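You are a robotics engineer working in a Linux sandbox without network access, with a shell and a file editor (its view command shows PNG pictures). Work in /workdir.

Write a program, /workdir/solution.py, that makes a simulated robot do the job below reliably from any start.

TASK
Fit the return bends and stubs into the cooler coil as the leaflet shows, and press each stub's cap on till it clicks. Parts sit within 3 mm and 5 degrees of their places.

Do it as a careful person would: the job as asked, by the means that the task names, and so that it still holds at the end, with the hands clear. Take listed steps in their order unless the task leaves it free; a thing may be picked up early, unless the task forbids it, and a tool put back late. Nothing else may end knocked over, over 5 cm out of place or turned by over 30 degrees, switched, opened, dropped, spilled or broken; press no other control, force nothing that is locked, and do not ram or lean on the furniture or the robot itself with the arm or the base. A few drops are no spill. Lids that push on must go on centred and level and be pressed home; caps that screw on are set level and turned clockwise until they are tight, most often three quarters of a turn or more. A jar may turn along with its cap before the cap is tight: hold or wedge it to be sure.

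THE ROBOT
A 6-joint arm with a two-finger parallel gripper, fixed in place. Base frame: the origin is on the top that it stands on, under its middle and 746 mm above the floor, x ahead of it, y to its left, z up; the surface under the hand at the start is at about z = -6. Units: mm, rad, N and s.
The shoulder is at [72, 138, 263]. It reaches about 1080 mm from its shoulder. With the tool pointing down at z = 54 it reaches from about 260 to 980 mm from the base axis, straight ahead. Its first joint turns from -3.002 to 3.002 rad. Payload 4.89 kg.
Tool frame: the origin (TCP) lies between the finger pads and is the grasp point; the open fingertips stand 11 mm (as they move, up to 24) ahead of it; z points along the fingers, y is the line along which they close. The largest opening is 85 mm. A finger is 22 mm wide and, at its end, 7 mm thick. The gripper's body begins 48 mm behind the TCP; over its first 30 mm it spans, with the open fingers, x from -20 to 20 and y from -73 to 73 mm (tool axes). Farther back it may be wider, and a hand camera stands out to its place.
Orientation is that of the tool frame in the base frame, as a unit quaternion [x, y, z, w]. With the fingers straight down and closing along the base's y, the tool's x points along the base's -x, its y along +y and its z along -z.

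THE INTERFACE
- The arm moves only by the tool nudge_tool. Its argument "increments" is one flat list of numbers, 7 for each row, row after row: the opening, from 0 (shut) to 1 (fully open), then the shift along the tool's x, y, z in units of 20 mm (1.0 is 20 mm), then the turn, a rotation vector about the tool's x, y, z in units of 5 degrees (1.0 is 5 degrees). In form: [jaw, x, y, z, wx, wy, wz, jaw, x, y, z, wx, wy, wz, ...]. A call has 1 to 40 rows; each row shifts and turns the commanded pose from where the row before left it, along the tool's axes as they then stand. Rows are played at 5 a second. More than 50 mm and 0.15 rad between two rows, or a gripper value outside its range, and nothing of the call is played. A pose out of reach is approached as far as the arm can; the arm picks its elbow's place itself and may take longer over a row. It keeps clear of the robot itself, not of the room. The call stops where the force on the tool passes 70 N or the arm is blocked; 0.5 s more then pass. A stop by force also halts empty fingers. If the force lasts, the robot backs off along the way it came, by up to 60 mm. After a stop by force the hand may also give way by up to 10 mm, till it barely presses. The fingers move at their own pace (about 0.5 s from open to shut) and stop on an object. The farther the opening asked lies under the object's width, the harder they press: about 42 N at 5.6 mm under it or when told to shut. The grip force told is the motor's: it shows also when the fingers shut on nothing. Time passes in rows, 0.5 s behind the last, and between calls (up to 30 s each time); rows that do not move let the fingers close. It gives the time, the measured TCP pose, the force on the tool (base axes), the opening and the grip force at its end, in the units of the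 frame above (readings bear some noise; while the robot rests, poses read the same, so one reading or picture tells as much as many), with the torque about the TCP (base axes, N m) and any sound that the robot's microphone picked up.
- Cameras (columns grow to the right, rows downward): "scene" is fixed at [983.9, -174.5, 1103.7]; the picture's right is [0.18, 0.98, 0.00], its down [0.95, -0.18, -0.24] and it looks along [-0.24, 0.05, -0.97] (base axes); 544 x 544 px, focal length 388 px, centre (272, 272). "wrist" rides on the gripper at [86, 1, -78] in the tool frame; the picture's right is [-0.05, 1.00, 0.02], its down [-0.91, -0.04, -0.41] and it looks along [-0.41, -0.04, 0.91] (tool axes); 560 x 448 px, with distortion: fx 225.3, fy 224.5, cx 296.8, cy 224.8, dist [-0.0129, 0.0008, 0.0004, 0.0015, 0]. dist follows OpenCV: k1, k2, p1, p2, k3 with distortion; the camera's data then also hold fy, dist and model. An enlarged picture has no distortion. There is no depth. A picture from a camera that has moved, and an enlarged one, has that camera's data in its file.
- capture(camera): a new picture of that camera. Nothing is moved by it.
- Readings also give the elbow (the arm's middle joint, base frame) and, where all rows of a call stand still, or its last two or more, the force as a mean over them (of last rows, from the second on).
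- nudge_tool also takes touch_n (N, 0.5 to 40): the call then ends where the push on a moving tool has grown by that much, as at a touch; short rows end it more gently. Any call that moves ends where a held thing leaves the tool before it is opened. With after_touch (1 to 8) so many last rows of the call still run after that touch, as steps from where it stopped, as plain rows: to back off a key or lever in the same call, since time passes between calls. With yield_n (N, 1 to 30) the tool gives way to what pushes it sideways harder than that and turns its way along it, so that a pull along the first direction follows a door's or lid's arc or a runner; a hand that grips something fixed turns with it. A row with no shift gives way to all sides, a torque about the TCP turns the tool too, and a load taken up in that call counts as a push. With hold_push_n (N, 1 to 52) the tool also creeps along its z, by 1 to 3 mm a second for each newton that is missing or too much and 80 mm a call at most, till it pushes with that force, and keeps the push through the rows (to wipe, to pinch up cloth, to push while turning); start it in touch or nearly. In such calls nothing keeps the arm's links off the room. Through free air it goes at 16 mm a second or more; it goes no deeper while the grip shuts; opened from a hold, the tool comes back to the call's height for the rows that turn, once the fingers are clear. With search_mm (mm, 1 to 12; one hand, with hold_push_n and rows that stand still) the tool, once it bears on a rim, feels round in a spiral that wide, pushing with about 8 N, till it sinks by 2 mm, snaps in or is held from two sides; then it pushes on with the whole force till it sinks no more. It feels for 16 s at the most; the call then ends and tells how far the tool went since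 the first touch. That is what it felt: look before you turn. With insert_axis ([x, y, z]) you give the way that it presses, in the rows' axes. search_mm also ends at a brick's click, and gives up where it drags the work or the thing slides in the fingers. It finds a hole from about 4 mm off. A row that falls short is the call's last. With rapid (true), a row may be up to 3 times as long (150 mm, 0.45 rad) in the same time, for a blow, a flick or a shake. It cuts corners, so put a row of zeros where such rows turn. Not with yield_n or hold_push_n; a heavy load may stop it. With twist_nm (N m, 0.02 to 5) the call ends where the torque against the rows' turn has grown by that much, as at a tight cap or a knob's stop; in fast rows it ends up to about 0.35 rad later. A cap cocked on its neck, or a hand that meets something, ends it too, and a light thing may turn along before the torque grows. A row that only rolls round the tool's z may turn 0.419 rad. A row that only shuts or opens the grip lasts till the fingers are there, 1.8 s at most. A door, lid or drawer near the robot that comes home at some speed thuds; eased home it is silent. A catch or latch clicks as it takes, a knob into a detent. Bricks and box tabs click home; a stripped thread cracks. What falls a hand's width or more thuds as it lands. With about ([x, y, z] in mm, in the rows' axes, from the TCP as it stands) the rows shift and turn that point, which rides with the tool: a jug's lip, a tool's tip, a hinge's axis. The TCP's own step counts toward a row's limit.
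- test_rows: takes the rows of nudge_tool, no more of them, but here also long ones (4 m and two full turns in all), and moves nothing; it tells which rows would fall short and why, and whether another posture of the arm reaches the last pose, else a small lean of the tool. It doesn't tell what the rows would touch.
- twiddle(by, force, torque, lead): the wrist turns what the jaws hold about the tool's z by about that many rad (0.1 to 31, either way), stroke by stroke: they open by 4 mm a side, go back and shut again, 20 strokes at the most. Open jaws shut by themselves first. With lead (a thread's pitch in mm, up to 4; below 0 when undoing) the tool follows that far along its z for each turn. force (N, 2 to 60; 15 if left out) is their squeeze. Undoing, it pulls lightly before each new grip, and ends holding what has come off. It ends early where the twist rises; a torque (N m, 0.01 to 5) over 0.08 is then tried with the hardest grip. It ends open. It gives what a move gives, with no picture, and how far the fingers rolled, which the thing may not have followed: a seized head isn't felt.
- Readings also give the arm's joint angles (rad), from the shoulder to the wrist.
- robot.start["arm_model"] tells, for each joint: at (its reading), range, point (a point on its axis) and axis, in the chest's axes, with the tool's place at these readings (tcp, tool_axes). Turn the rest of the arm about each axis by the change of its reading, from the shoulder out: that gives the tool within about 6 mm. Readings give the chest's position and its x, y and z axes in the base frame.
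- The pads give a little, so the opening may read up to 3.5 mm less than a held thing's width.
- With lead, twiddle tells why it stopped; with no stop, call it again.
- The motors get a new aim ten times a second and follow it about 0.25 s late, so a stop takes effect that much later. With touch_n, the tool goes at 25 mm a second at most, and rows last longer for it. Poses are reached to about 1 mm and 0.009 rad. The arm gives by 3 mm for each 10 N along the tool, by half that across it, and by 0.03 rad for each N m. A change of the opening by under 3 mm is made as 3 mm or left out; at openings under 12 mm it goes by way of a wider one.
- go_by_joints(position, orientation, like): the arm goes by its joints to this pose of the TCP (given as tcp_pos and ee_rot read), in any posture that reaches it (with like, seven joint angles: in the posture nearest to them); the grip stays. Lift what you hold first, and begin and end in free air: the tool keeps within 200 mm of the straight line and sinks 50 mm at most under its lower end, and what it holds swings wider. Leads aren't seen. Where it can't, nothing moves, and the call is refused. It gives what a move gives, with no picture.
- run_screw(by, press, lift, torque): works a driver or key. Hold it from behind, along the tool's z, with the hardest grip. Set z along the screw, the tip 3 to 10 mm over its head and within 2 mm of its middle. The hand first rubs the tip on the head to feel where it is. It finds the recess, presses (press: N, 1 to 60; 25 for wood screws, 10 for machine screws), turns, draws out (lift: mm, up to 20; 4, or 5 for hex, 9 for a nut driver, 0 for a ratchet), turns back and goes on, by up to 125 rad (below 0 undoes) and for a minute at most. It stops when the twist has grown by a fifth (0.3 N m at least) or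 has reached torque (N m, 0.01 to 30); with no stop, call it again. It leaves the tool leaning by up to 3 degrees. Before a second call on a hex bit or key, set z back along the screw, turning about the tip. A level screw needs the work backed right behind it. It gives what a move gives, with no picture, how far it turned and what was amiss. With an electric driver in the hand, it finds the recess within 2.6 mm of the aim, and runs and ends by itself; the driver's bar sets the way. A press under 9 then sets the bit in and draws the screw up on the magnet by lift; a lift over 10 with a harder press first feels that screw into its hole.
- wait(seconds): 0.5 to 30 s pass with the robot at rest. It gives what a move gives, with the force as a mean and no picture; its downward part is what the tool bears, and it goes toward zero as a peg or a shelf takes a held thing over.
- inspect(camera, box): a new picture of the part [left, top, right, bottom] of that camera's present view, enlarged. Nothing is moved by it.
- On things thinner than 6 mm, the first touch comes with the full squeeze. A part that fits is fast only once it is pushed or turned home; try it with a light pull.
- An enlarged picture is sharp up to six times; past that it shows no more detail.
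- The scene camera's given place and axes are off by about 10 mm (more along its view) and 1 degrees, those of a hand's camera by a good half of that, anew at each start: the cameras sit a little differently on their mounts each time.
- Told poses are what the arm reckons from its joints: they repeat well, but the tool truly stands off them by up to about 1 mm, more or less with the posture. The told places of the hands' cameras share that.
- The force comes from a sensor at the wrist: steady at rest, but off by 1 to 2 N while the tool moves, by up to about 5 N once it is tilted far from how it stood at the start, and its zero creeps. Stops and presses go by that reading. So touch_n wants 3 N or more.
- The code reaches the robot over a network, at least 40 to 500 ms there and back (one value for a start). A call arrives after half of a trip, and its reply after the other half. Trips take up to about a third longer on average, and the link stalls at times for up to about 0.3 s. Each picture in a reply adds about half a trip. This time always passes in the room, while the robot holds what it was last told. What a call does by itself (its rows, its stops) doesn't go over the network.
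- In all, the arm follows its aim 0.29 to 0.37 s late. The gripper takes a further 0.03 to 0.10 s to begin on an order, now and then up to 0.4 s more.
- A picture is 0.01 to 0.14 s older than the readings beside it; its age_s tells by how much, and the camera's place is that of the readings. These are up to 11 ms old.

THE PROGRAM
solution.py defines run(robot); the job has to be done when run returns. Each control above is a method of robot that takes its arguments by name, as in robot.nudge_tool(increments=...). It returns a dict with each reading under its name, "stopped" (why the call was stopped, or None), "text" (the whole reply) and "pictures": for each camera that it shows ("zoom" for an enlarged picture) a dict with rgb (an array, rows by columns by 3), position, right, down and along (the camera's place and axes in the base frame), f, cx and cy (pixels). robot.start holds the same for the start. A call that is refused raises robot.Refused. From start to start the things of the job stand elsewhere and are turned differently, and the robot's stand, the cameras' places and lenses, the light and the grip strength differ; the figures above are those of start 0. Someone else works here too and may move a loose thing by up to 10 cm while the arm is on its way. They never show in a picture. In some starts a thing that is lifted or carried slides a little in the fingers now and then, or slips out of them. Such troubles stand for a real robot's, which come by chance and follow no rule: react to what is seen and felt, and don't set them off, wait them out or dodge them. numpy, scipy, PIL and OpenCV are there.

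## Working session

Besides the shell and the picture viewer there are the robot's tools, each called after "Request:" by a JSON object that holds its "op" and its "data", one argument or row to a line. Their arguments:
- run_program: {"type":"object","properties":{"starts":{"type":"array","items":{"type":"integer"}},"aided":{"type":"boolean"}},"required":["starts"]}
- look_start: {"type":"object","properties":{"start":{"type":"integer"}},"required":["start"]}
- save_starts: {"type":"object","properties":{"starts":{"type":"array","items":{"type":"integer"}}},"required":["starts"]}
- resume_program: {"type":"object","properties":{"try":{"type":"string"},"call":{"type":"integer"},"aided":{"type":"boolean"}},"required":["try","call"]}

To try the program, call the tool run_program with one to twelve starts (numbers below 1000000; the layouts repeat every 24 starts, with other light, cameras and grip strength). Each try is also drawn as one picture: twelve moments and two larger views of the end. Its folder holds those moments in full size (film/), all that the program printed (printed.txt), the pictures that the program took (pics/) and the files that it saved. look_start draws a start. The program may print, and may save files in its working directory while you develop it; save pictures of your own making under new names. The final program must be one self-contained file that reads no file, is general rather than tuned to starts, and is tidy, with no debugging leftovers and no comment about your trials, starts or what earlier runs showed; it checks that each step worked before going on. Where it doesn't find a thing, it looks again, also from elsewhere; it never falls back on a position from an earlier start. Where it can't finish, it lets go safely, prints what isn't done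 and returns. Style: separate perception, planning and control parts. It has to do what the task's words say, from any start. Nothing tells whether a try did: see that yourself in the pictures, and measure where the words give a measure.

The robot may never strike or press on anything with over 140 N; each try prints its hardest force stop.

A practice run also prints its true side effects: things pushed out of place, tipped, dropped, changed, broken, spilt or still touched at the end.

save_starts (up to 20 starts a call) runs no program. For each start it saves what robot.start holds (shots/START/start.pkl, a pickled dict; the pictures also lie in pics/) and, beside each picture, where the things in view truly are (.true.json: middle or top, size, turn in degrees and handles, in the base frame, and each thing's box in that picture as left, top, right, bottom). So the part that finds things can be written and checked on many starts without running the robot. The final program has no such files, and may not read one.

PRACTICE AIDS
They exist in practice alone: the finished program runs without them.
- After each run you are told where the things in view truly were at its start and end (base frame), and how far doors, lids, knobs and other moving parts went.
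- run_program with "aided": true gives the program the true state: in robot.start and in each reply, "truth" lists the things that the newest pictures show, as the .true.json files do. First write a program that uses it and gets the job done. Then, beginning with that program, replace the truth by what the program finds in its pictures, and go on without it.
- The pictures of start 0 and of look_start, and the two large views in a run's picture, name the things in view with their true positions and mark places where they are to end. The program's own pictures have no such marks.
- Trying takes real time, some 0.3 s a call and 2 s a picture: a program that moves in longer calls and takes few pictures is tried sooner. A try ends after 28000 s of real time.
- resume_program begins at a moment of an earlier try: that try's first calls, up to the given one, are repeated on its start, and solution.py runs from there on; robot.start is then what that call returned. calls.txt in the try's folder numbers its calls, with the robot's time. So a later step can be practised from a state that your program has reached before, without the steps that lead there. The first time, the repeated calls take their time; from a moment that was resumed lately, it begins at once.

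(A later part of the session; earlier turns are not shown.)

```bash
cd /workdir && cat dev/src/00_head.py dev/src/40_arm.py
```

```text
"""Fits return bends, stubs and caps into a cooler coil as its leaflet shows.

The file has four parts: shapes (what the things are like), perception (what the
pictures show), planning (grasps, viewpoints, paths) and control (what the robot does).
Lengths are in mm, angles in rad and forces in N. Poses are 4 x 4 matrices in the base frame.
"""
import collections
import contextlib
import copy
import functools
import itertools

import cv2
import numpy as np
from scipy import ndimage
from scipy.optimize import least_squares
from scipy.sparse import csr_matrix
from scipy.sparse.csgraph import dijkstra
from scipy.spatial import cKDTree
from scipy.spatial.transform import Rotation

# ======================================================================================
# Shapes
# ======================================================================================

UP = np.array([0.0, 0.0, 1.0])


def unit(v):
    v = np.asarray(v, float)
    return v / np.maximum(np.linalg.norm(v, axis=-1, keepdims=True), 1e-9)


def norm(v):
    return np.linalg.norm(v, axis=-1)


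def wrap(angle):
    return (angle + np.pi) % (2 * np.pi) - np.pi


def angle_between(a, b):
    return np.arccos(np.clip(np.sum(unit(a) * unit(b), -1), -1, 1))


def turn(axis, angle):
    """Rotation matrices about the x (0), y (1) or z (2) axis."""
    angle = np.asarray(angle, float)
    i, j = (axis + 1) % 3, (axis + 2) % 3
    m = np.zeros(angle.shape + (3, 3))
    m[..., axis, axis] = 1
    m[..., i, i] = m[..., j, j] = np.cos(angle)
    m[..., j, i] = np.sin(angle)
    m[..., i, j] = -np.sin(angle)
    return m


def from_rotvec(w):
    return Rotation.from_rotvec(w).as_matrix()


def to_rotvec(m):
    return Rotation.from_matrix(m).as_rotvec()


def make_pose(axes, place):
    axes, place = np.asarray(axes, float), np.asarray(place, float)
    pose = np.zeros(np.broadcast_shapes(axes.shape[:-2], place.shape[:-1]) + (4, 4))
    pose[..., :3, :3], pose[..., :3, 3], pose[..., 3, 3] = axes, place, 1
    return pose


def shifted(pose, shift):
    return make_pose(pose[..., :3, :3], pose[..., :3, 3] + shift)


def inverse(pose):
    return np.linalg.inv(pose)


def to_base(pose, points):
    """Points (n x 3) given in the frame of each pose, in the base frame."""
    return points @ np.swapaxes(pose[..., :3, :3], -1, -2) + pose[..., None, :3, 3]


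def to_local(pose, points):
    return (points - pose[..., None, :3, 3]) @ pose[..., :3, :3]


def at(pose, point):
    return pose[..., :3, :3] @ np.asarray(point, float) + pose[..., :3, 3]


def circle(radius, count):
    a = np.arange(count) * 2 * np.pi / count
    return radius * np.column_stack([np.cos(a), np.sin(a), np.zeros(count)])


def level_grid(xs, ys, z):
    x, y = np.meshgrid(xs, ys, indexing="ij")
    return np.stack([x, y, np.full(x.shape, float(z))], -1)


def box_distance(points, half):
    """Signed distance of points from a box about the origin."""
    d = np.abs(points) - half
    return norm(np.maximum(d, 0)) + np.minimum(d.max(-1), 0)


def make_balls(middles, radius):
    middles = np.reshape(middles, (-1, 3))
    return np.column_stack([middles, np.full(len(middles), float(radius))])


def moved_balls(pose, balls):
    return np.column_stack([to_base(pose, balls[:, :3]), balls[:, 3]])


def joined(balls):
    return np.vstack([np.zeros((0, 4)), *balls])


class Box:
    SIGNS = np.array(list(itertools.product((-1.0, 1.0), repeat=3)))

    def __init__(self, frame, low, high):
        self.half = np.abs(np.subtract(high, low)) / 2
        self.pose = make_pose(frame[:3, :3], at(frame, np.add(low, high) / 2))

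    def corners(self):
        return to_base(self.pose, self.SIGNS * self.half)

    def distance(self, points):
        return box_distance((points - self.pose[:3, 3]) @ self.pose[:3, :3], self.half)

    def entry(self, eye, points, margin=0.0):
        """Where the lines of sight to the points enter the box, as a share of their length; inf for a miss."""
        axes = self.pose[:3, :3]
        origin, rays = (eye - self.pose[:3, 3]) @ axes, (points - eye) @ axes + 1e-9
        a, b = (-self.half - margin - origin) / rays, (self.half + margin - origin) / rays
        enter, leave = np.minimum(a, b).max(-1), np.maximum(a, b).min(-1)
        return np.where((enter < leave) & (leave > 0), enter, np.inf)

    def edge_points(self, spacing):
        c = self.corners()
        points = [c]
        for a, b in itertools.combinations(range(8), 2):
            if a ^ b in (1, 2, 4):
                points.append(np.linspace(c[a], c[b], int(norm(c[a] - c[b]) / spacing) + 2)[1:-1])
        return np.vstack(points)


class Coil:
    """The coil. Its frame lies in the middle of the socket rims, the IN socket at -x, -y.

    The sizes here and those of the parts hold for a pitch of 50 mm and scale with it.
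    """

    PITCH = 50.0
    COLUMNS, ROWS = 5, 4
    GRID = np.array([(i - 2, j - 1.5, 0) for j in range(4) for i in range(5)])
    INLET, OUTLET = 0, 4
    MOUTH_RADIUS = 9.5
    SOCKET_HEIGHT = 20.0
    SEAT_DEPTH = 12.0
    HEIGHT = 95.3

    def __init__(self, x, y, z, yaw, pitch):
        self.values = np.array([x, y, z, yaw, pitch])
        self.pose = make_pose(turn(2, yaw), [x, y, z])
        self.scale = pitch / self.PITCH
        self.sockets = to_base(self.pose, self.GRID * pitch)
        self.plate = z - self.SOCKET_HEIGHT * self.scale
        self.bench = z - self.HEIGHT * self.scale

    def boxes(self):
        s = self.scale
        return [Box(self.pose, np.array([-127, -105, -self.HEIGHT]) * s, np.array([127, 102, -self.SOCKET_HEIGHT]) * s),
                Box(self.pose, np.array([-142, -110, -self.HEIGHT]) * s, np.array([142, 107, 14 - self.HEIGHT]) * s)]

    def balls(self):
        return make_balls(self.sockets[:, None] - np.outer([8, 14], UP) * self.scale, 10.5 * self.scale)

    def rim_balls(self):
        return make_balls(self.sockets - 2 * UP, 11.3 * self.scale)


class Leaflet:
    """A leaflet on its easel. Its frame lies mid-way along its foot; lengths are shares of its width."""

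    LEAN, LENGTH, DEPTH = np.radians(30), 0.73, 0.47
    USUAL_WIDTH = 420.0
    PLAN_PITCH = 0.0583
    PLAN = np.array([0.2996, 0.1663, 0]) + Coil.GRID * PLAN_PITCH
    LONG_STUB_TOPS = np.array([[-0.177, 0.209, 0], [0.034, 0.182, 0]])

    def __init__(self, x, y, z, yaw, width):
        self.values = np.array([x, y, z, yaw, width])
        self.width = width
        self.pose = make_pose(turn(2, yaw), [x, y, z])
        self.sheet = self.pose @ make_pose(turn(0, np.pi / 2 - self.LEAN), [0, 0, 0])
        self.middle = at(self.pose, (0, self.DEPTH * width / 2, 0))
        self.plan = self.on_sheet(self.PLAN)

    def on_sheet(self, points):
        return to_base(self.sheet, points * self.width)

    def top_edge(self, shares=(-0.5, 0.5)):
        return self.on_sheet(np.array([(share, self.LENGTH, 0) for share in shares]))

    def offset_from(self, other):
        return norm(self.top_edge() - other.top_edge()).max()

    def moved(self, change):
        pose = change @ self.pose
        return Leaflet(*pose[:3, 3], np.arctan2(pose[1, 0], pose[0, 0]), self.width)

    def board(self):
        w = self.width
        return Box(self.sheet, (-w / 2, 0, -6), (w / 2, self.LENGTH * w, 0))

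    def boxes(self):
        """The board, its foot plate, and the room that its struts take."""
        w = self.width
        slope = self.pose @ make_pose(turn(0, 0.43), [0, self.DEPTH * w, 0])
        return [self.board(), Box(self.pose, (-w / 2, 0, 0), (w / 2, self.DEPTH * w, 6)),
                Box(slope, (-0.34 * w, -0.16 * w, 0), (0.34 * w, 0, 0.37 * w)),
                Box(slope, (-0.34 * w, -4, 0), (0.34 * w, 0, 0.48 * w))]


class Shape:
    """A kind of part: a round body along a centre line. Its frame lies under its middle, z up.

    A cap has its full radius only at the brim of its closed top.
    """

    CAP_BODY = 0.9

    def __init__(self, name, colour, count, radius, height, span=0.0, corner=0.0):
        self.name, self.colour, self.count = name, colour, count
        self.radius, self.height, self.span = radius, height, span
        self.is_cap = colour != "copper"
        self.middle = height / 2 * UP
        knots = np.outer([0, height], UP)
        if span:
            a = np.linspace(0, np.pi / 2, 40)
            arc = [span / 2 - corner, 0, height - radius - corner] + corner * np.column_stack([np.cos(a), 0 * a, np.sin(a)])
            half = np.vstack([[span / 2, 0, 0], arc])
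            knots = np.vstack([half * [-1, 1, 1], half[::-1]])
        run = np.concatenate([[0], np.cumsum(norm(np.diff(knots, axis=0)))])
        along = np.linspace(0, run[-1], 2 * int(run[-1] / 5) + 1)
        self.line = np.column_stack([np.interp(along, run, k) for k in knots.T])
        self.tangents = unit(np.gradient(self.line, axis=0))
        self.radii = radius * np.where(self.is_cap & (along < run[-1]), self.CAP_BODY, 1)
        self.curved = norm(np.gradient(self.tangents, axis=0)) > 0.05
        inner = np.minimum(along, run[-1] - along) > 0.6 * radius
        self.balls = make_balls(self.line[inner], radius)
        ring = circle(radius, 24)
        across = np.cross([0, 1, 0], self.tangents)
        self.skin = self.line[:, None] + across[:, None] * ring[:, :1] + ring * [0, 1, 0]


class Kit:
    """The parts that go into a coil of some scale."""

    def __init__(self, scale):
        tube, corner = 8.0 * scale, 25.0 * scale
        self.long_bend = Shape("long bend", "copper", 3, tube, 55 * scale, Coil.PITCH * np.sqrt(2) * scale, corner)
        self.short_bend = Shape("short bend", "copper", 6, tube, 55 * scale, Coil.PITCH * scale, corner)
        self.long_stub = Shape("long stub", "copper", 1, tube, 90 * scale)
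        self.short_stub = Shape("short stub", "copper", 1, tube, 60 * scale)
        self.red_cap = Shape("red cap", "red", 1, 10.8 * scale, 16 * scale)
        self.blue_cap = Shape("blue cap", "blue", 1, 10.8 * scale, 16 * scale)
        self.shapes = [self.long_bend, self.short_bend, self.long_stub, self.short_stub, self.red_cap, self.blue_cap]


class Part:
    """A part at a pose; match is the share of its outline that the pictures confirm."""

    def __init__(self, shape, pose, match=1.0):
        self.shape, self.pose, self.match = shape, pose, match

    @property
    def middle(self):
        return at(self.pose, self.shape.middle)

    @property
    def tilt(self):
        return angle_between(self.pose[:3, 2], UP)

    @property
    def foot(self):
        return to_base(self.pose, self.shape.skin)[..., 2].min()

    @property
    def top(self):
        return at(self.pose, self.shape.height * UP)

    def balls(self):
        return moved_balls(self.pose, self.shape.balls)

    def overlaps(self, other):
        return cKDTree(self.balls()[:, :3]).query(other.balls()[:, :3])[0].min() < 10

    def offset_from(self, other):
        """The farthest that its centre line lies from another part's, whichever way round."""
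        a, b = to_base(self.pose, self.shape.line), to_base(other.pose, self.shape.line)
        return min(norm(a - b).max(), norm(a - b[::-1]).max())


# ======================================================================================
# Planning
# ======================================================================================

FULL_OPENING = 85.0
TOOL_DOWN = np.diag([-1.0, 1.0, -1.0])
ROBOT_STAND = [Box(np.eye(4), (-135, -217, 0), (161, 137, 102)), Box(np.eye(4), (-127, -209, 0), (-53, -135, 1200))]


def fingertip(opening):
    """How far the fingertips stand ahead of the TCP; they swing on a 57 mm link."""
    return np.sqrt(57.0 ** 2 - (opening / 2 - 6.3) ** 2) - 33.0


def gripper_boxes(opening, tool=np.eye(4)):
    """The two pads first, then the rest of the fingers and the gripper's body."""
    w, tip = opening / 2, fingertip(opening)
    fingers = [((-11, w, tip - 38), (11, w + 7, tip)),
               ((-8, w + 7, tip - 30), (8, w + 14, tip - 5)),
               ((-14, w + 3, tip - 42), (14, w + 21, tip - 30)),
               ((-19, w, -48), (19, min(w + 36, 73), tip - 42))]
    boxes = [Box(tool, np.multiply(low, (1, side, 1)), np.multiply(high, (1, side, 1)))
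             for low, high in fingers for side in (1, -1)]
    return boxes + [Box(tool, (-20, -73, -78), (20, 73, -48))]


def hand_boxes(opening):
    """The gripper with its housing and the camera, in the tool frame."""
    return gripper_boxes(opening) + [Box(np.eye(4), (-52, -60, -145), (45, 60, -78)),
                                     Box(np.eye(4), (45, -30, -125), (112, 30, -64))]


class Kinematics:
    """The arm in its elbow-up posture. Joints: base, shoulder, elbow and the three of the wrist."""

    JOINTS = [0, 1, 3, 4, 5, 6]
    SPIN_MARGIN = 0.08
    LEAST_ELBOW, MOST_ELBOW = 0.12, 2.57
    NEAREST_WRIST = 175.0

    def __init__(self, start):
        model = start["arm_model"]
        points = np.array(model["point"], float)
        self.range = np.array(model["range"])[self.JOINTS]
        self.shoulder = points[0] + start["chest position"]
        local = (points - points[0]) @ turn(2, model["at"][0])
        self.upper_side, self.fore_side, self.wrist_side = local[[1, 3, 5], 1]
        self.upper = norm((local[3] - local[1])[::2])
        self.fore = norm((local[4] - local[3])[::2])
        to_tcp = np.array(model["tcp"]) - points[5]
        self.wrist = -to_tcp @ model["axis"][5]
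        self.tool = to_tcp @ model["axis"][6]
        self.span = np.sqrt(self.upper ** 2 + self.fore ** 2 + 2 * self.upper * self.fore * np.cos(self.LEAST_ELBOW))

    def _chain(self, q):
        base = turn(2, q[..., 0])
        side = base[..., 1]
        elbow = self.shoulder + (base @ turn(1, q[..., 1]))[..., 2] * self.upper
        wrist = elbow + (base @ turn(1, q[..., 1] + q[..., 2]))[..., 2] * self.fore
        pitched = base @ turn(1, q[..., 1] + q[..., 2] - q[..., 3])
        axes = pitched @ turn(0, np.pi / 2 - q[..., 4]) @ turn(2, -q[..., 5]) @ TOOL_DOWN
        knuckle = wrist + side * self.wrist_side + pitched[..., 0] * self.wrist
        return side, elbow, wrist, pitched[..., 0], knuckle, axes

    def forward(self, q):
        *_, knuckle, axes = self._chain(q)
        return make_pose(axes, knuckle + axes[..., 2] * self.tool)

    def aim(self, place, direction, spin):
        """Joints that put the TCP at a place with the fingers along a direction, and whether they do.

        A place that is too far is drawn in toward the base at its own height.
        """
        knuckle = place - self.tool * direction - self.shoulder
        radius = np.maximum(norm(knuckle[..., :2]), self.wrist_side + 1)
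        base = np.arctan2(knuckle[..., 1], knuckle[..., 0]) - np.arcsin(self.wrist_side / radius)
        d = np.einsum("...i,...ij->...j", direction, turn(2, base))
        pitch = np.arctan2(-d[..., 0], -d[..., 2])
        out = np.sqrt(radius ** 2 - self.wrist_side ** 2) - self.wrist * np.cos(pitch)
        up = np.clip(knuckle[..., 2] + self.wrist * np.sin(pitch), -self.span, self.span)
< truncated lines 391-407 >
..., the shoulder and the upper arm first."""
        side, elbow, wrist, ahead, knuckle, axes = self._chain(q)
        root = self.shoulder + 0 * side
        return [(root, root + side * (self.upper_side + 8), 61.0),
                (root + side * self.upper_side, elbow + side * self.upper_side, 50.0),
                (elbow + side * 20, elbow + side * (self.upper_side + 15), 60.0),
                (elbow + side * self.fore_side, wrist + side * self.fore_side, 40.0),
                (wrist - side * 20, wrist + side * self.wrist_side, 44.0),
                (knuckle - ahead * (self.wrist + 20), knuckle, 44.0),
                (knuckle - axes[..., 2] * 20, knuckle + axes[..., 2] * 100, 44.0)]


class Room:
    """What the robot has to keep clear of: the bench, boxes, and balls (x, y, z, radius).

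    With a heading, the first joint has to stay near that angle.
    """

    def __init__(self, kinematics, bench, boxes=(), balls=(), heading=None):
        self.kinematics, self.bench, self.heading = kinematics, bench, heading
        self.boxes, self.balls = list(boxes), joined(balls)
        self.tree = cKDTree(self.balls[:, :3])
        self.spikes = joined([self.balls, *(make_balls(box.edge_points(12.0), 0) for box in self.boxes)])
        self.spike_tree = cKDTree(self.spikes[:, :3])

    def distance(self, points, bench=True, balls=True):
        d = points[..., 2] - self.bench if bench else np.full(points.shape[:-1], 1e3)
        for box in self.boxes:
            d = np.minimum(d, box.distance(points))
        if balls and len(self.balls):
            gap, index = self.tree.query(points, distance_upper_bound=120)
            d = np.minimum(d, gap - self.balls[index % len(self.balls), 3])
        return d

    def arm_gap(self, q):
        """For each row of joints, the least gap between the links and the room or each other.

        The shoulder keeps to one circle and needs little room, so its gap counts for more.
        """
        links = self.kinematics.links(q)
        gaps = [] if self.heading is None else [36 - 200 * np.abs(q[:, 0] - self.heading)]
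        for index, (a, b, radius) in enumerate(links):
            count = int(norm(b[0] - a[0]) / 22) + 2
            gap = self.distance(np.linspace(a, b, count), bench=index > 1, balls=index > 2).min(0) - radius
            gaps.append(gap if index else np.maximum(gap, 5 * gap - 12))
        tool = self.kinematics.forward(q)
        column = (links[0][0] * [1, 1, 0], links[0][0], 78.0)
        outer = [(at(tool, (80, 0, -90)), 48.0), (at(tool, (0, 0, -70)), 75.0), (at(tool, (0, 0, 0)), 35.0)]
        outer += [(end, radius) for link in links[4:] for end, radius in ((link[0], link[2]), (link[1], link[2]))]
        for (a, b, radius), (middle, size) in itertools.product((column, links[0], links[1]), outer):
            share = np.clip(np.sum((middle - a) * (b - a), -1) / np.sum((b - a) ** 2, -1), 0, 1)
            gaps.append(norm(middle - a - share[:, None] * (b - a)) - radius - size)
        return np.min(gaps, 0)

    def hand_gap(self, tools, opening):
        """For each tool pose, the least gap between the hand and the things on the bench."""
        gaps = np.full(len(tools), 60.0)
        for box in hand_boxes(opening):
            gaps = np.minimum(gaps, self.distance(to_base(tools, box.corners()), False, False).min(1))
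            if len(self.spikes):
                poses = tools @ box.pose
                near = cKDTree(poses[:, :3, 3]).sparse_distance_matrix(
                    self.spike_tree, norm(box.half) + 36, output_type="ndarray")
                i, spikes = near["i"], self.spikes[near["j"]]
                local = np.einsum("ni,nij->nj", spikes[:, :3] - poses[i, :3, 3], poses[i, :3, :3])
                np.minimum.at(gaps, i, box_distance(local, box.half) - spikes[:, 3])
        return gaps

    def hand_height(self, tools, opening):
        """For each tool pose, how high the hand's lowest corner is over the bench."""
        corners = np.vstack([box.corners() for box in hand_boxes(opening)])
        return to_base(tools, corners)[..., 2].min(1) - self.bench

    def gap(self, q, opening, load=None):
        """The least gap of arm, hand and load (balls in the tool frame) for each row of joints."""
        tools = self.kinematics.forward(q)
        gaps = [self.arm_gap(q), self.hand_gap(tools, opening), self.hand_height(tools, opening)]
        if load is not None:
            gaps.append((self.distance(to_base(tools, load[:, :3])) - load[:, 3]).min(1))
        return np.min(gaps, 0)


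def raised_joints(heading, lean=-0.15):
    return np.array([heading, lean, 1.35 - lean, 1.35, np.pi / 2, 0.0])


def joint_line(kinematics, first, last, step=12.0):
    """Joints along the TCP's straight way between two (place, direction, spin)."""
    count = max(norm(np.subtract(last[0], first[0])) / step, angle_between(first[1], last[1]) / 0.04,
                abs(last[2] - first[2]) / 0.04)
    places, directions, spins = (np.linspace(a, b, int(count) + 2) for a, b in zip(first, last))
    outward = places[:, :2] - kinematics.shoulder[:2]
    least = min(norm(outward[0]), norm(outward[-1]), 380.0)
    places[:, :2] += unit(outward) * np.maximum(least - norm(outward), 0)[:, None]
    return kinematics.aim(places, unit(directions), spins)[0]


class Trip:
    """A move between two rows of joints. Its ways keep a margin, which may shrink toward cramped ends."""

    def __init__(self, room, start, goal, opening, load=None):
        self.room, self.kinematics, self.opening, self.load = room, room.kinematics, opening, load
        self.end_joints = ends = np.array([start, goal])
        self.ends = [(pose[:3, 3], pose[:3, 2], q[5]) for pose, q in zip(self.kinematics.forward(ends), ends)]
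        self.end_gaps = room.gap(ends, opening, load)

    def _joints(self, route):
        return np.vstack([joint_line(self.kinematics, u, v) for u, v in zip(route, route[1:])])

    def _margins(self, path, margin):
        places = self.kinematics.forward(path)[:, :3, 3]
        near_ends = [gap - 2 + 0.1 * norm(places - end[0]) for gap, end in zip(self.end_gaps, self.ends)]
        return np.minimum(margin, np.min(near_ends, 0))

    def _clear(self, path, margin):
        return self.room.gap(path, self.opening, self.load) >= self._margins(path, margin)

    def way(self, risk=None):
        """Joints of a clear way, or None; with risk(places), of a low one if there is one."""
        path = self._low_way(risk) if risk else None
        for find, margin in ((self._plain_way, 22), (self._plain_way, 12), (self._round_way, 18),
                             (self._plain_way, 5), (self._round_way, 6)):
            if path is None:
                if risk or margin != 22: DBG("way", find.__name__, margin)
                path = find(margin)
        return path

    def _plain_way(self, margin):
        """The lowest way up, across and down."""
        a, b = self.ends
        top = max(a[0][2], b[0][2])
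        routes = [[a, b]] if norm(a[0] - b[0]) < 220 else []
        for height in [top] + [h for h in (110, 160, 210, 260, 320, 380, 450, 520) if h > top]:
            routes.append([a, ([*a[0][:2], height], *a[1:]), ([*b[0][:2], height], *b[1:]), b])
        return next((path for path in map(self._joints, routes) if self._clear(path, margin).all()), None)

    def _advance(self, first, last, margin):
        """The clear stretch of the joints' straight way, and whether that is all of it."""
        path = np.linspace(first, last, int(np.abs(last - first) @ (50, 50, 35, 20, 15, 10)) + 2)[1:]
        poses = self.kinematics.forward(path)
        again, fits = self.kinematics.aim(poses[:, :3, 3], poses[:, :3, 2], path[:, 5])
        to_ends = norm(path[:, None] - self.end_joints).min(1)
        good = self._clear(path, margin) & ((fits & (norm(again - path) < 0.01)) | (to_ends < 0.15))
        good &= poses[:, 2, 3] > min(120, self.ends[0][0][2], self.ends[1][0][2]) - 5
        return path[np.cumprod(good) > 0], good.all()

    def _round_way(self, margin):
        """A way round what is in between, from two trees of clear stretches that grow out of the ends till they meet."""
        generator = np.random.default_rng(0)
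        low, high = self.end_joints.min(0), self.end_joints.max(0)
        trees = [[q[None]] for q in self.end_joints]
        for count in range(500):
            target = generator.uniform([low[0], -0.3, 0.7, -0.6, 1.1, low[5]], [high[0], 0.9, 2.4, 0.6, 2.0, high[5]])
            target[3] += target[1] + target[2]
            target += generator.random() * (self.end_joints[count % 2] - target)
            for tree in trees[::1 - 2 * (count % 2)]:
                branch = min(tree, key=lambda branch: norm((branch[-1] - target) * (3, 3, 2, 1, 1, 0.5)))
                stretch, met = self._advance(branch[-1], target, margin)
                if not len(stretch):
                    break
                tree.append(np.vstack([branch, stretch]))
                target = stretch[-1]
            if met:
                return self._shortened(np.vstack([trees[0][-1], trees[1][-1][::-1]]), margin, generator)
        return None

    def _shortened(self, path, margin, generator):
        for _ in range(40):
            i, j = np.sort(generator.integers(len(path), size=2))
            stretch, whole = self._advance(path[i], path[j], margin)
            if whole:
                path = np.vstack([path[:i + 1], stretch, path[j + 1:]])
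        return path

    def _attitudes(self, spots):
        """The tool's direction and spin over some spots, by how far along the trip they lie."""
        a, b = self.ends
        gone, left = norm(spots - a[0][:2]), norm(spots - b[0][:2])
        shares = ramp(gone / (gone + left + 1e-6), 0.1, 0.85)
        return unit(a[1] + np.outer(shares, b[1] - a[1])), a[2] + shares * (b[2] - a[2])

    def _lowest(self, spots):
        """The TCP's lowest clear height over some spots; inf where there is none."""
        directions, spins = self._attitudes(spots)
        heights, clear = np.full(len(spots), self.room.bench + 25), np.zeros(len(spots), bool)
        while len(left := np.flatnonzero(~clear & (heights < 330))):
            q, fits = self.kinematics.aim(np.column_stack([spots, heights])[left], directions[left], spins[left])
            lack = self._margins(q, 14.0) - self.room.gap(q, self.opening, self.load)
            clear[left] = fits & (lack <= 0)
            heights[left] += np.where(clear[left], 0, np.maximum(lack + 6, np.where(fits, 0, 40)))
        return np.where(clear, heights, np.inf)

    def _low_way(self, risk):
        """The way that hugs what lies under it and has the least sum of risk."""
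        a, b = self.ends
        ends = np.array([a[0][:2], b[0][:2]])
        spots = ends.mean(0) + level_grid(*[np.arange(-600, 601, 36)] * 2, 0).reshape(-1, 3)[:, :2]
        spots = np.vstack([ends, spots[norm(spots[:, None] - ends).sum(1) < norm(ends[0] - ends[1]) + 260]])
        heights = np.concatenate([[a[0][2], b[0][2]], self._lowest(spots[2:])])
        places = np.column_stack([spots, heights])[np.isfinite(heights)]
        i, j = cKDTree(places[:, :2]).query_pairs(55, output_type="ndarray").T
        risks = risk(places)
        graph = csr_matrix(((risks[i] + risks[j]) * norm(places[i] - places[j]), (i, j)), (len(places),) * 2)
        onward = dijkstra(graph, False, 1, return_predecessors=True)[1]
        if onward[0] < 0 or norm(ends[0] - ends[1]) < 60:
            return None
        chain = [0]
        while chain[-1] != 1:
            chain.append(onward[chain[-1]])
        spots = np.vstack([np.linspace(places[u, :2], places[v, :2], 4)[1:] for u, v in zip(chain, chain[1:])])
        spots = np.vstack([ends[0], ndimage.gaussian_filter1d(spots, 1.5, 0, mode="nearest"), ends[1]])
        heights = self._lowest(spots)
        heights[[0, -1]] = a[0][2], b[0][2]
        if not np.isfinite(heights).all():
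            return None
        heights = ndimage.minimum_filter1d(ndimage.maximum_filter1d(heights, 9), 7)
        path = self._joints([a, *zip(np.column_stack([spots, heights]), *self._attitudes(spots)), b])
        return path if self._clear(path, 5).all() else None


def fall_risk(coil, places):
    """How bad a fall from these places would be: the bench ends close before the coil, and the coil's top is cramped."""
    local = to_local(coil.pose, places)
    scatter = 30 + 0.6 * (places[:, 2] - coil.bench)
    return 0.06 + np.exp(-(local[:, 1] + 150) / scatter) + 0.15 * np.all(np.abs(local[:, :2]) < (140, 115), 1)


def tool_axes(direction, yaw):
    """Tool axes with the fingers along a direction, leant there from straight down at a yaw."""
    direction, yaw = np.broadcast_arrays(direction, np.asarray(yaw)[..., None])
    lean = unit(np.cross(-UP, direction)) * angle_between(-UP, direction)[..., None]
    return from_rotvec(lean.reshape(-1, 3)).reshape(lean.shape + (3,)) @ turn(2, yaw[..., 0]) @ TOOL_DOWN


def cone(leans, count):
    """Directions that lean from straight down by the given angles, all round."""
    return np.vstack([circle(np.sin(lean), count if np.sin(lean) > 1e-6 else 1) - np.cos(lean) * UP for lean in leans])


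def plan_viewpoint(room, camera, joints, opening, target, radius, eyes, costs, spin=None):
    """Tool poses, the best first, from which the hand camera sees a ball about a target from one of some eyes.

    camera is the camera's place in the tool frame. The ball is kept in the part of the
    picture that the fingers leave free; upright poses near the present joints are preferred.
    """
    kinematics = room.kinematics
    slack = np.clip(0.5 - radius / norm(target - eyes).min(), 0, 0.25)
    bearings = unit([(np.tan(x - 0.13), np.tan(y), 1) for x in np.unique([-slack, slack])
                     for y in (-0.2 - slack, 0, 0.2 + slack)])
    facing = np.swapaxes(TOOL_DOWN @ tool_axes(bearings @ TOOL_DOWN, 0.0), -1, -2)
    yaws = np.arange(16) * np.pi / 8
    axes = tool_axes(unit(target - eyes)[:, None], yaws[None])[:, :, None] @ facing
    poses = make_pose(axes, eyes[:, None, None] - axes @ camera).reshape(-1, 4, 4)
    q, fits = kinematics.solve(poses)
    cost = np.repeat(costs, len(yaws) * len(bearings))
    cost += angle_between(poses[:, :3, 2], -UP) + norm(poses[:, :3, 3] - kinematics.forward(joints)[:3, 3]) / 600
    cost += 0.3 * np.abs(q[:, 5] - joints[5]) if spin is None else 2.0 * np.abs(q[:, 5] - spin)
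    fits &= (q[:, 2] > 0.4) & (poses[:, 2, 2] < -0.5)
    if room.heading is not None:
        fits &= np.abs(q[:, 0] - room.heading) < 0.08
    order = np.flatnonzero(fits)[np.argsort(cost[fits])]
    for first in range(0, len(order), 200):
        batch = order[first:first + 200]
        batch = batch[room.arm_gap(q[batch]) > 14]
        if len(batch):
            clear = np.minimum(room.hand_gap(poses[batch], opening), room.hand_height(poses[batch], opening)) > 24
            yield from poses[batch[clear][:2]]
```

```bash
cd /workdir && cat dev/src/50_grasp.py
```

```text
Transfer = collections.namedtuple("Transfer", "pick cost")

JAW_PLAY = 12.0
APPROACH = 45.0
LIFT = 24.0
GRASP_DIRECTIONS = cone(np.radians([0, 8, 16, 24, 31, 38, 45, 52, 60]), 24)


def backed(tools, distance):
    return shifted(tools, -distance * tools[..., :3, 2])


def grasp_candidates(part, slant_cost):
    """Tool poses whose pads close across the part's centre line, and what speaks against each.

    slant_cost counts against pads that do not lie flat on a bend's faces.
    """
    shape, axes = part.shape, part.pose[:3, :3]
    directions = np.vstack([GRASP_DIRECTIONS, -axes[:, 2]])
    last = len(shape.line) - 1
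    spots = range(last + 1) if shape.is_cap else np.linspace(0, last, 13 if shape.span else 9).round().astype(int)[1:-1]
    bites = (6.0, 9.0, 3.0, 0.0) if shape.is_cap else (15.0, 9.0, 5.0, -1.5)
    poses, costs = [], []
    for spot in spots:
        crossing = np.cross(directions, axes @ shape.tangents[spot])
        slanted = norm(crossing) > 0.1
        z, y = np.tile(directions[slanted], (2, 1)), unit(np.vstack([crossing[slanted], -crossing[slanted]]))
        if shape.span:
            cost = slant_cost * np.arccos(np.minimum(np.abs(y @ axes[:, 1]), 1)) + 2.5 * abs(spot / last - 0.5)
        else:
            z, y = np.vstack([z, np.tile(-axes[:, 2], (24, 1))]), np.vstack([y, circle(1.0, 24) @ axes.T])
            cost = 0.5 * abs(spot / last - 0.5) if shape.is_cap else 0.5 * (1 - spot / last)
        for rank, bite in enumerate(bites):
            place = at(part.pose, shape.line[spot]) - z * (fingertip(2 * shape.radius) - bite)
            poses.append(make_pose(np.stack([np.cross(y, z), y, z], -1), place))
            costs.append(cost + 0.15 * rank + 0.5 * angle_between(z, -UP))
    return np.vstack(poses), np.concatenate(costs)


def between_pads(shape, points):
    """Whether points (in the tool frame) lie between pads that are about to take a part."""
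    return np.all(np.abs(points - [0, 0, fingertip(2 * shape.radius) - 19]) < [11, shape.radius + JAW_PLAY, 19], -1)


def gripped_width(part, tool):
    shape = part.shape
    gripped = between_pads(shape, to_base(inverse(tool) @ part.pose, shape.line))
    return 2 * shape.radii[gripped].max(initial=shape.radii.min())


def centred_grips(part, tools):
    """The tool poses centred on what lies between the pads, and whether the grip is sound."""
    shape = part.shape
    thickness = 2 * shape.radius
    in_hand = inverse(tools) @ part.pose
    skin = to_base(in_hand, shape.skin.reshape(-1, 3))
    gripped = between_pads(shape, skin)
    low, high = np.where(gripped, skin[..., 1], 0).min(1), np.where(gripped, skin[..., 1], 0).max(1)
    sound = (high - low < thickness + 2.5) & (between_pads(shape, to_base(in_hand, shape.line)).sum(1) >= 4)
    middles = to_base(in_hand, shape.balls[:, :3])
    for box in gripper_boxes(thickness)[2:] + hand_boxes(thickness + JAW_PLAY):
        sound &= box.distance(middles).min(1) > shape.radius + 1.5
    return shifted(tools, tools[:, :3, 1] * (low + high)[:, None] / 2), sound


def squared_up(shape, in_hand, share=1.0):
    """Poses in the tool frame after the pads have turned a bend flat against them, or a share of that way."""
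    if not shape.span:
        return in_hand
    line = to_base(in_hand, shape.line)
    weights = np.exp(-(norm(line - [0, 0, 5]) / 12) ** 2)[..., None]
    pivots = (weights * line).sum(-2) / weights.sum(-2)
    normals = in_hand[..., :3, 1] * np.where(in_hand[..., 1:2, 1] < 0, -1, 1)
    angles = share * angle_between(normals, [0, 1, 0])
    turns = make_pose(from_rotvec(unit(np.cross(normals, [0, 1, 0])) * angles[..., None]), pivots * [1, 0, 1])
    return turns @ shifted(in_hand, -pivots)


def crampedness(room, tools, opening):
    """What it costs to bring the hand to these poses and away again; infinite where it can't be done."""
    costs = np.zeros(len(tools))
    for poses in (tools, backed(tools, APPROACH / 2), backed(tools, APPROACH), shifted(tools, LIFT * UP)):
        joints, fits = room.kinematics.solve(poses)
        costs[~fits] = np.inf
        for gap_of, least, ample in ((lambda k: room.hand_height(poses[k], opening), 1.2, 2.0),
                                     (lambda k: room.arm_gap(joints[k]), 3.0, 25.0),
                                     (lambda k: room.hand_gap(poses[k], opening), 1.5, 10.0)):
            left = np.flatnonzero(np.isfinite(costs))
            if len(left):
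                gaps = gap_of(left)
                costs[left] = np.maximum(costs[left], np.where(gaps < least, np.inf, np.maximum(1 - gaps / ample, 0) ** 2))
    return costs


def plan_transfer(room, part, goals, goal_costs=0.0, slant_cost=0.6):
    """The best grasp for bringing a part to one of some poses, or None."""
    kinematics = room.kinematics
    picks, costs = grasp_candidates(part, slant_cost)
    joints, fits = kinematics.solve(picks)
    costs += 0.03 * np.abs(joints[:, 5]) + np.maximum(0.45 - joints[:, 2], 0)
    order = np.flatnonzero(fits)[np.argsort(costs[fits])]
    opening = 2 * part.shape.radius + JAW_PLAY
    best = None
    for first in range(0, len(order), 150):
        batch = order[first:first + 150]
        bound = best.cost if best else np.inf
        if costs[batch[0]] > bound - 0.05:
            break
        tools, sound = centred_grips(part, picks[batch])
        taking = np.full(len(batch), np.inf)
        taking[sound] = costs[batch[sound]] + crampedness(room, tools[sound], opening)
        in_hand = inverse(tools) @ part.pose
        places = goals[:, None] @ inverse(squared_up(part.shape, in_hand, np.abs(in_hand[:, 1, 1]) > 0.8))
        totals = taking + np.reshape(goal_costs, (-1, 1)) + 0.5 * angle_between(places[..., :3, 2], -UP)
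        g, k = np.nonzero((totals < bound) & (places[..., 2, 2] < -0.45))
        place_joints, reached = kinematics.solve(places[g, k])
        totals = totals[g, k] + 0.03 * np.abs(place_joints[:, 5])
        tried = np.flatnonzero(reached)[np.argsort(totals[reached])[:300]]
        g, k = g[tried], k[tried]
        totals = totals[tried] + crampedness(room, places[g, k], opening)
        if len(totals) and totals.min() < bound:
            best = Transfer(tools[k[totals.argmin()]], totals.min())
    return best


def plan_placing(room, held, goals, goal_costs=0.0):
    """The best of some poses to bring a held part to, or None."""
    tools = goals @ inverse(held.pose)
    costs = goal_costs + 0.5 * angle_between(tools[:, :3, 2], -UP) + 0.03 * np.abs(room.kinematics.solve(tools)[0][:, 5])
    costs += crampedness(room, tools, 2 * held.shape.radius + JAW_PLAY)
    return goals[costs.argmin()] if np.isfinite(costs).any() else None


def equal_poses(shape, pose):
    """The poses in which a part looks as it does in this one."""
    count = 2 if shape.span else 24
    spins = make_pose(turn(2, np.arange(count) * 2 * np.pi / count), np.zeros(3))
    if not shape.span and not shape.is_cap:
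        spins = np.vstack([spins, spins @ make_pose(turn(0, np.pi), shape.height * UP)])
    return pose @ spins


def plan_seats(coil, kit, links, long_stub_first):
    """Every part at its place, grouped by the leaflet's steps: long bends, short bends, stubs, caps."""
    floors = coil.sockets - Coil.SEAT_DEPTH * coil.scale * UP
    long_bends, short_bends, stubs, caps = steps = [], [], [], []
    for a, b in floors[np.array(links)]:
        pose = make_pose(turn(2, np.arctan2(*(b - a)[1::-1])), (a + b) / 2)
        if norm(b - a) > 1.2 * kit.short_bend.span:
            long_bends.append(Part(kit.long_bend, pose))
        else:
            short_bends.append(Part(kit.short_bend, pose))
    tubes = (kit.long_stub, kit.short_stub) if long_stub_first else (kit.short_stub, kit.long_stub)
    for floor, stub, cap in zip(floors[[Coil.INLET, Coil.OUTLET]], tubes, (kit.red_cap, kit.blue_cap)):
        stubs.append(Part(stub, make_pose(np.eye(3), floor)))
        caps.append(Part(cap, make_pose(np.eye(3), floor + (stub.height - Coil.SEAT_DEPTH * coil.scale) * UP)))
    return steps


def plan_rest_poses(scene, part, lying=False):
    """Poses on bare bench within easy reach at which a part can be set down for a new grip, and their costs."""
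    ground, room = scene.ground, scene.room(part)
    own = cKDTree(part.balls()[:, :2]).query(ground.cells[:, :2])[0] < 16
    space = np.minimum(cKDTree(ground.cells[~ground.bare & ~own]).query(ground.cells)[0] + 10,
                       room.distance(ground.cells + 45 * UP, bench=False))
    reach = norm((ground.cells - scene.kinematics.shoulder)[:, :2])
    costs = (np.maximum(110 - space, 0) / 80 + np.maximum(np.abs(reach - 590) - 170, 0) / 150
             + norm(ground.cells - part.middle) / 2000)
    costs[(space < 32 + max(part.shape.span, lying * part.shape.height) / 2) | ~ground.bare | (to_local(scene.coil.pose, ground.cells)[:, 1] > 430)] = np.inf
    free = np.flatnonzero(np.isfinite(costs))
    if len(free):
        joints = scene.kinematics.aim(ground.cells[free] + 60 * UP, np.tile(-UP, (len(free), 1)), 0.0)[0]
        costs[free] += 2 * ramp(room.arm_gap(joints), 40, 10)
    spots, spot_costs = [], []
    while len(spots) < 7 and np.isfinite(costs.min()):
        spots.append(ground.cells[costs.argmin()])
        spot_costs.append(costs.min())
        costs[norm(ground.cells - spots[-1]) < 90] = np.inf
    shape = part.shape
    if lying:
        attitudes = turn(0, np.pi / 2) @ turn(2, np.arange(0, 2 * np.pi, np.pi if shape.span else np.pi / 4))
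    else:
        attitudes = turn(0, [0] if shape.span or shape.is_cap else [0, np.pi])
    axes = (turn(2, np.arange(16) * np.pi / 8)[:, None] @ attitudes).reshape(-1, 3, 3)
    middle = shape.radius * UP if lying else shape.middle
    poses = make_pose(axes, np.reshape(spots, (-1, 1, 3)) + middle - axes @ shape.middle)
    return poses.reshape(-1, 4, 4), np.repeat(spot_costs, len(axes))


def plan_move(scene, part, goals):
    """A way to one of the goals, else to a place on the bench; gives the transfer and whether it is direct, or None."""
    for room in (scene.room(part), scene.room(part, scene.ground)):
        direct = plan_transfer(room, part, goals, slant_cost=3.0) if len(goals) else None
        staged = None if direct and direct.cost < 1.3 else plan_transfer(room, part, *plan_rest_poses(scene, part))
        DBG("plan", part.shape.name, part.middle.astype(int), *[p and "%.1f/%d" % (p.cost, np.degrees(angle_between(p.pick[:3, 2], -UP))) for p in (direct, staged)])
        if direct and not (staged and staged.cost < direct.cost + 0.3):
            return direct, True
        if staged:
            return staged, False
        laid = plan_transfer(room, part, *plan_rest_poses(scene, part, True)) if part.tilt > 0.5 else None
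        if laid:
            DBG("laid", laid.cost)
            return laid, False
    return None


Hold = collections.namedtuple("Hold", "tool grips")

EASEL_OPENING = 50.0
EASEL_RUN_UP = 25.0
EASEL_LIFT = 22.0


def plan_easel_grip(scene, easel, goal):
    """A hold on an easel's top edge by which it can be carried straight to a goal, or None."""
    kinematics = scene.kinematics
    options = np.array(list(itertools.product((0, -0.05, 0.05, -0.1, 0.1), np.radians(np.arange(-45, 46, 15)), (0, np.pi))))
    axes = easel.sheet[:3, :3] @ turn(2, options[:, 1]) @ turn(0, np.pi / 2) @ turn(2, options[:, 2])
    grips = make_pose(axes, easel.top_edge(options[:, 0]) - easel.sheet[:3, :3] @ [0, 7, 2])
    joints, fits = kinematics.solve(grips)
    costs = 6 * np.abs(options[:, 0]) + 0.4 * np.abs(options[:, 1]) + 0.05 * np.abs(joints[:, 5])
    room = scene.room(easel)
    for change in easel_way(easel, goal, 5):
        on_way, reached = kinematics.solve(change @ grips)
        fits &= reached & (np.abs(on_way[:, 5] - joints[:, 5]) < 2) & (room.gap(on_way, EASEL_OPENING) > 5)
    for end in (easel, goal):
        alone = Room(kinematics, room.bench, end.boxes())
        for distance in (0, APPROACH + 15):
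            at_end, reached = kinematics.solve(backed(end.pose @ inverse(easel.pose) @ grips, distance))
            gaps = alone.arm_gap(at_end)
            fits &= reached & (gaps > -4)
            costs += np.maximum(15 - gaps, 0) / 30
    return Hold(grips[fits][costs[fits].argmin()], True) if fits.any() else None


def plan_easel_push(scene, easel, goal):
    """A hold beside an easel from which the shut fingertips push it along its length toward a goal, or None."""
    shift = goal.middle - easel.middle
    side = -np.sign(shift @ easel.pose[:3, 0])
    z = np.repeat(cone(np.radians([15, 30, 45]), 12), 2, 0)
    x = unit(np.cross(easel.pose[:3, 0], z)) * np.resize([1, -1], len(z))[:, None]
    tip = easel.on_sheet(np.array([[side * (0.5 + EASEL_RUN_UP / easel.width), 0.38, 0]]))
    tools = backed(make_pose(np.stack([x, np.cross(z, x), z], -1), tip), fingertip(0.0))
    costs = crampedness(scene.room(), tools, 0.0) + 0.05 * np.abs(scene.kinematics.solve(tools)[0][:, 5])
    costs += crampedness(scene.room(easel), shifted(tools, shift), 0.0) + 0.5 * angle_between(z, -UP)
    return Hold(tools[costs.argmin()], False) if np.isfinite(costs.min()) else None


def easel_way(easel, goal, count):
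    """Even steps from an easel's place to a goal, as changes of pose."""
    change = goal.values - easel.values
    change[3] = wrap(change[3])
    return [Leaflet(*easel.values + share * change).pose @ inverse(easel.pose) for share in np.linspace(0, 1, count)]


def plan_easel_shift(scene, easel, postures):
    """The nearest place on bare bench at which an easel leaves room for some rows of joints, and a hold for it."""
    kinematics, ground, room = scene.kinematics, scene.ground, scene.room(easel)
    taken = ground.cells[~ground.bare & (easel.boxes()[1].distance(ground.cells) > 28)]
    taken = taken[norm(taken - easel.pose[:3, 3]) < 650]
    frame = np.vstack([box.edge_points(20.0) for box in easel.boxes()[:2]])
    arm = joined(make_balls(np.linspace(a, b, 12), radius) for a, b, radius in kinematics.links(postures))
    hand = to_base(kinematics.forward(postures), np.vstack([box.corners() for box in hand_boxes(30.0)]))
    body = joined([arm, make_balls(hand, 0)])
    body = body[body[:, 2] - body[:, 3] < easel.top_edge()[0, 2] + 40]
    shifts = np.array(list(itertools.product(range(-300, 301, 20), range(-100, 221, 20), range(-48, 49, 8))), float)
    shifts = shifts[np.argsort(norm(shifts * [1, 1, 3]))]
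    slides = shifts[~shifts[:, 1:].any(1)]
    for plan_hold, margin, (x, y, degrees) in itertools.chain(itertools.product([plan_easel_grip], (24, 12), shifts),
                                                              itertools.product([plan_easel_push], (24, 12), slides)):
        axes = turn(2, np.radians(degrees))
        change = make_pose(axes, easel.middle - axes @ easel.middle + easel.pose[:3, :3] @ [x, y, 0])
        goal = easel.moved(change)
        if (goal.board().distance(body[:, :3]) - body[:, 3]).min() < margin or goal.boxes()[1].distance(taken).min() < 6:
            continue
        gaps = [room.distance(to_base(step, frame), bench=False).min() for step in easel_way(easel, goal, 7)]
        if min(gaps) >= min(10, gaps[0] - 1):
            hold = plan_hold(scene, easel, goal)
            if hold:
                return goal, hold
    return None
```

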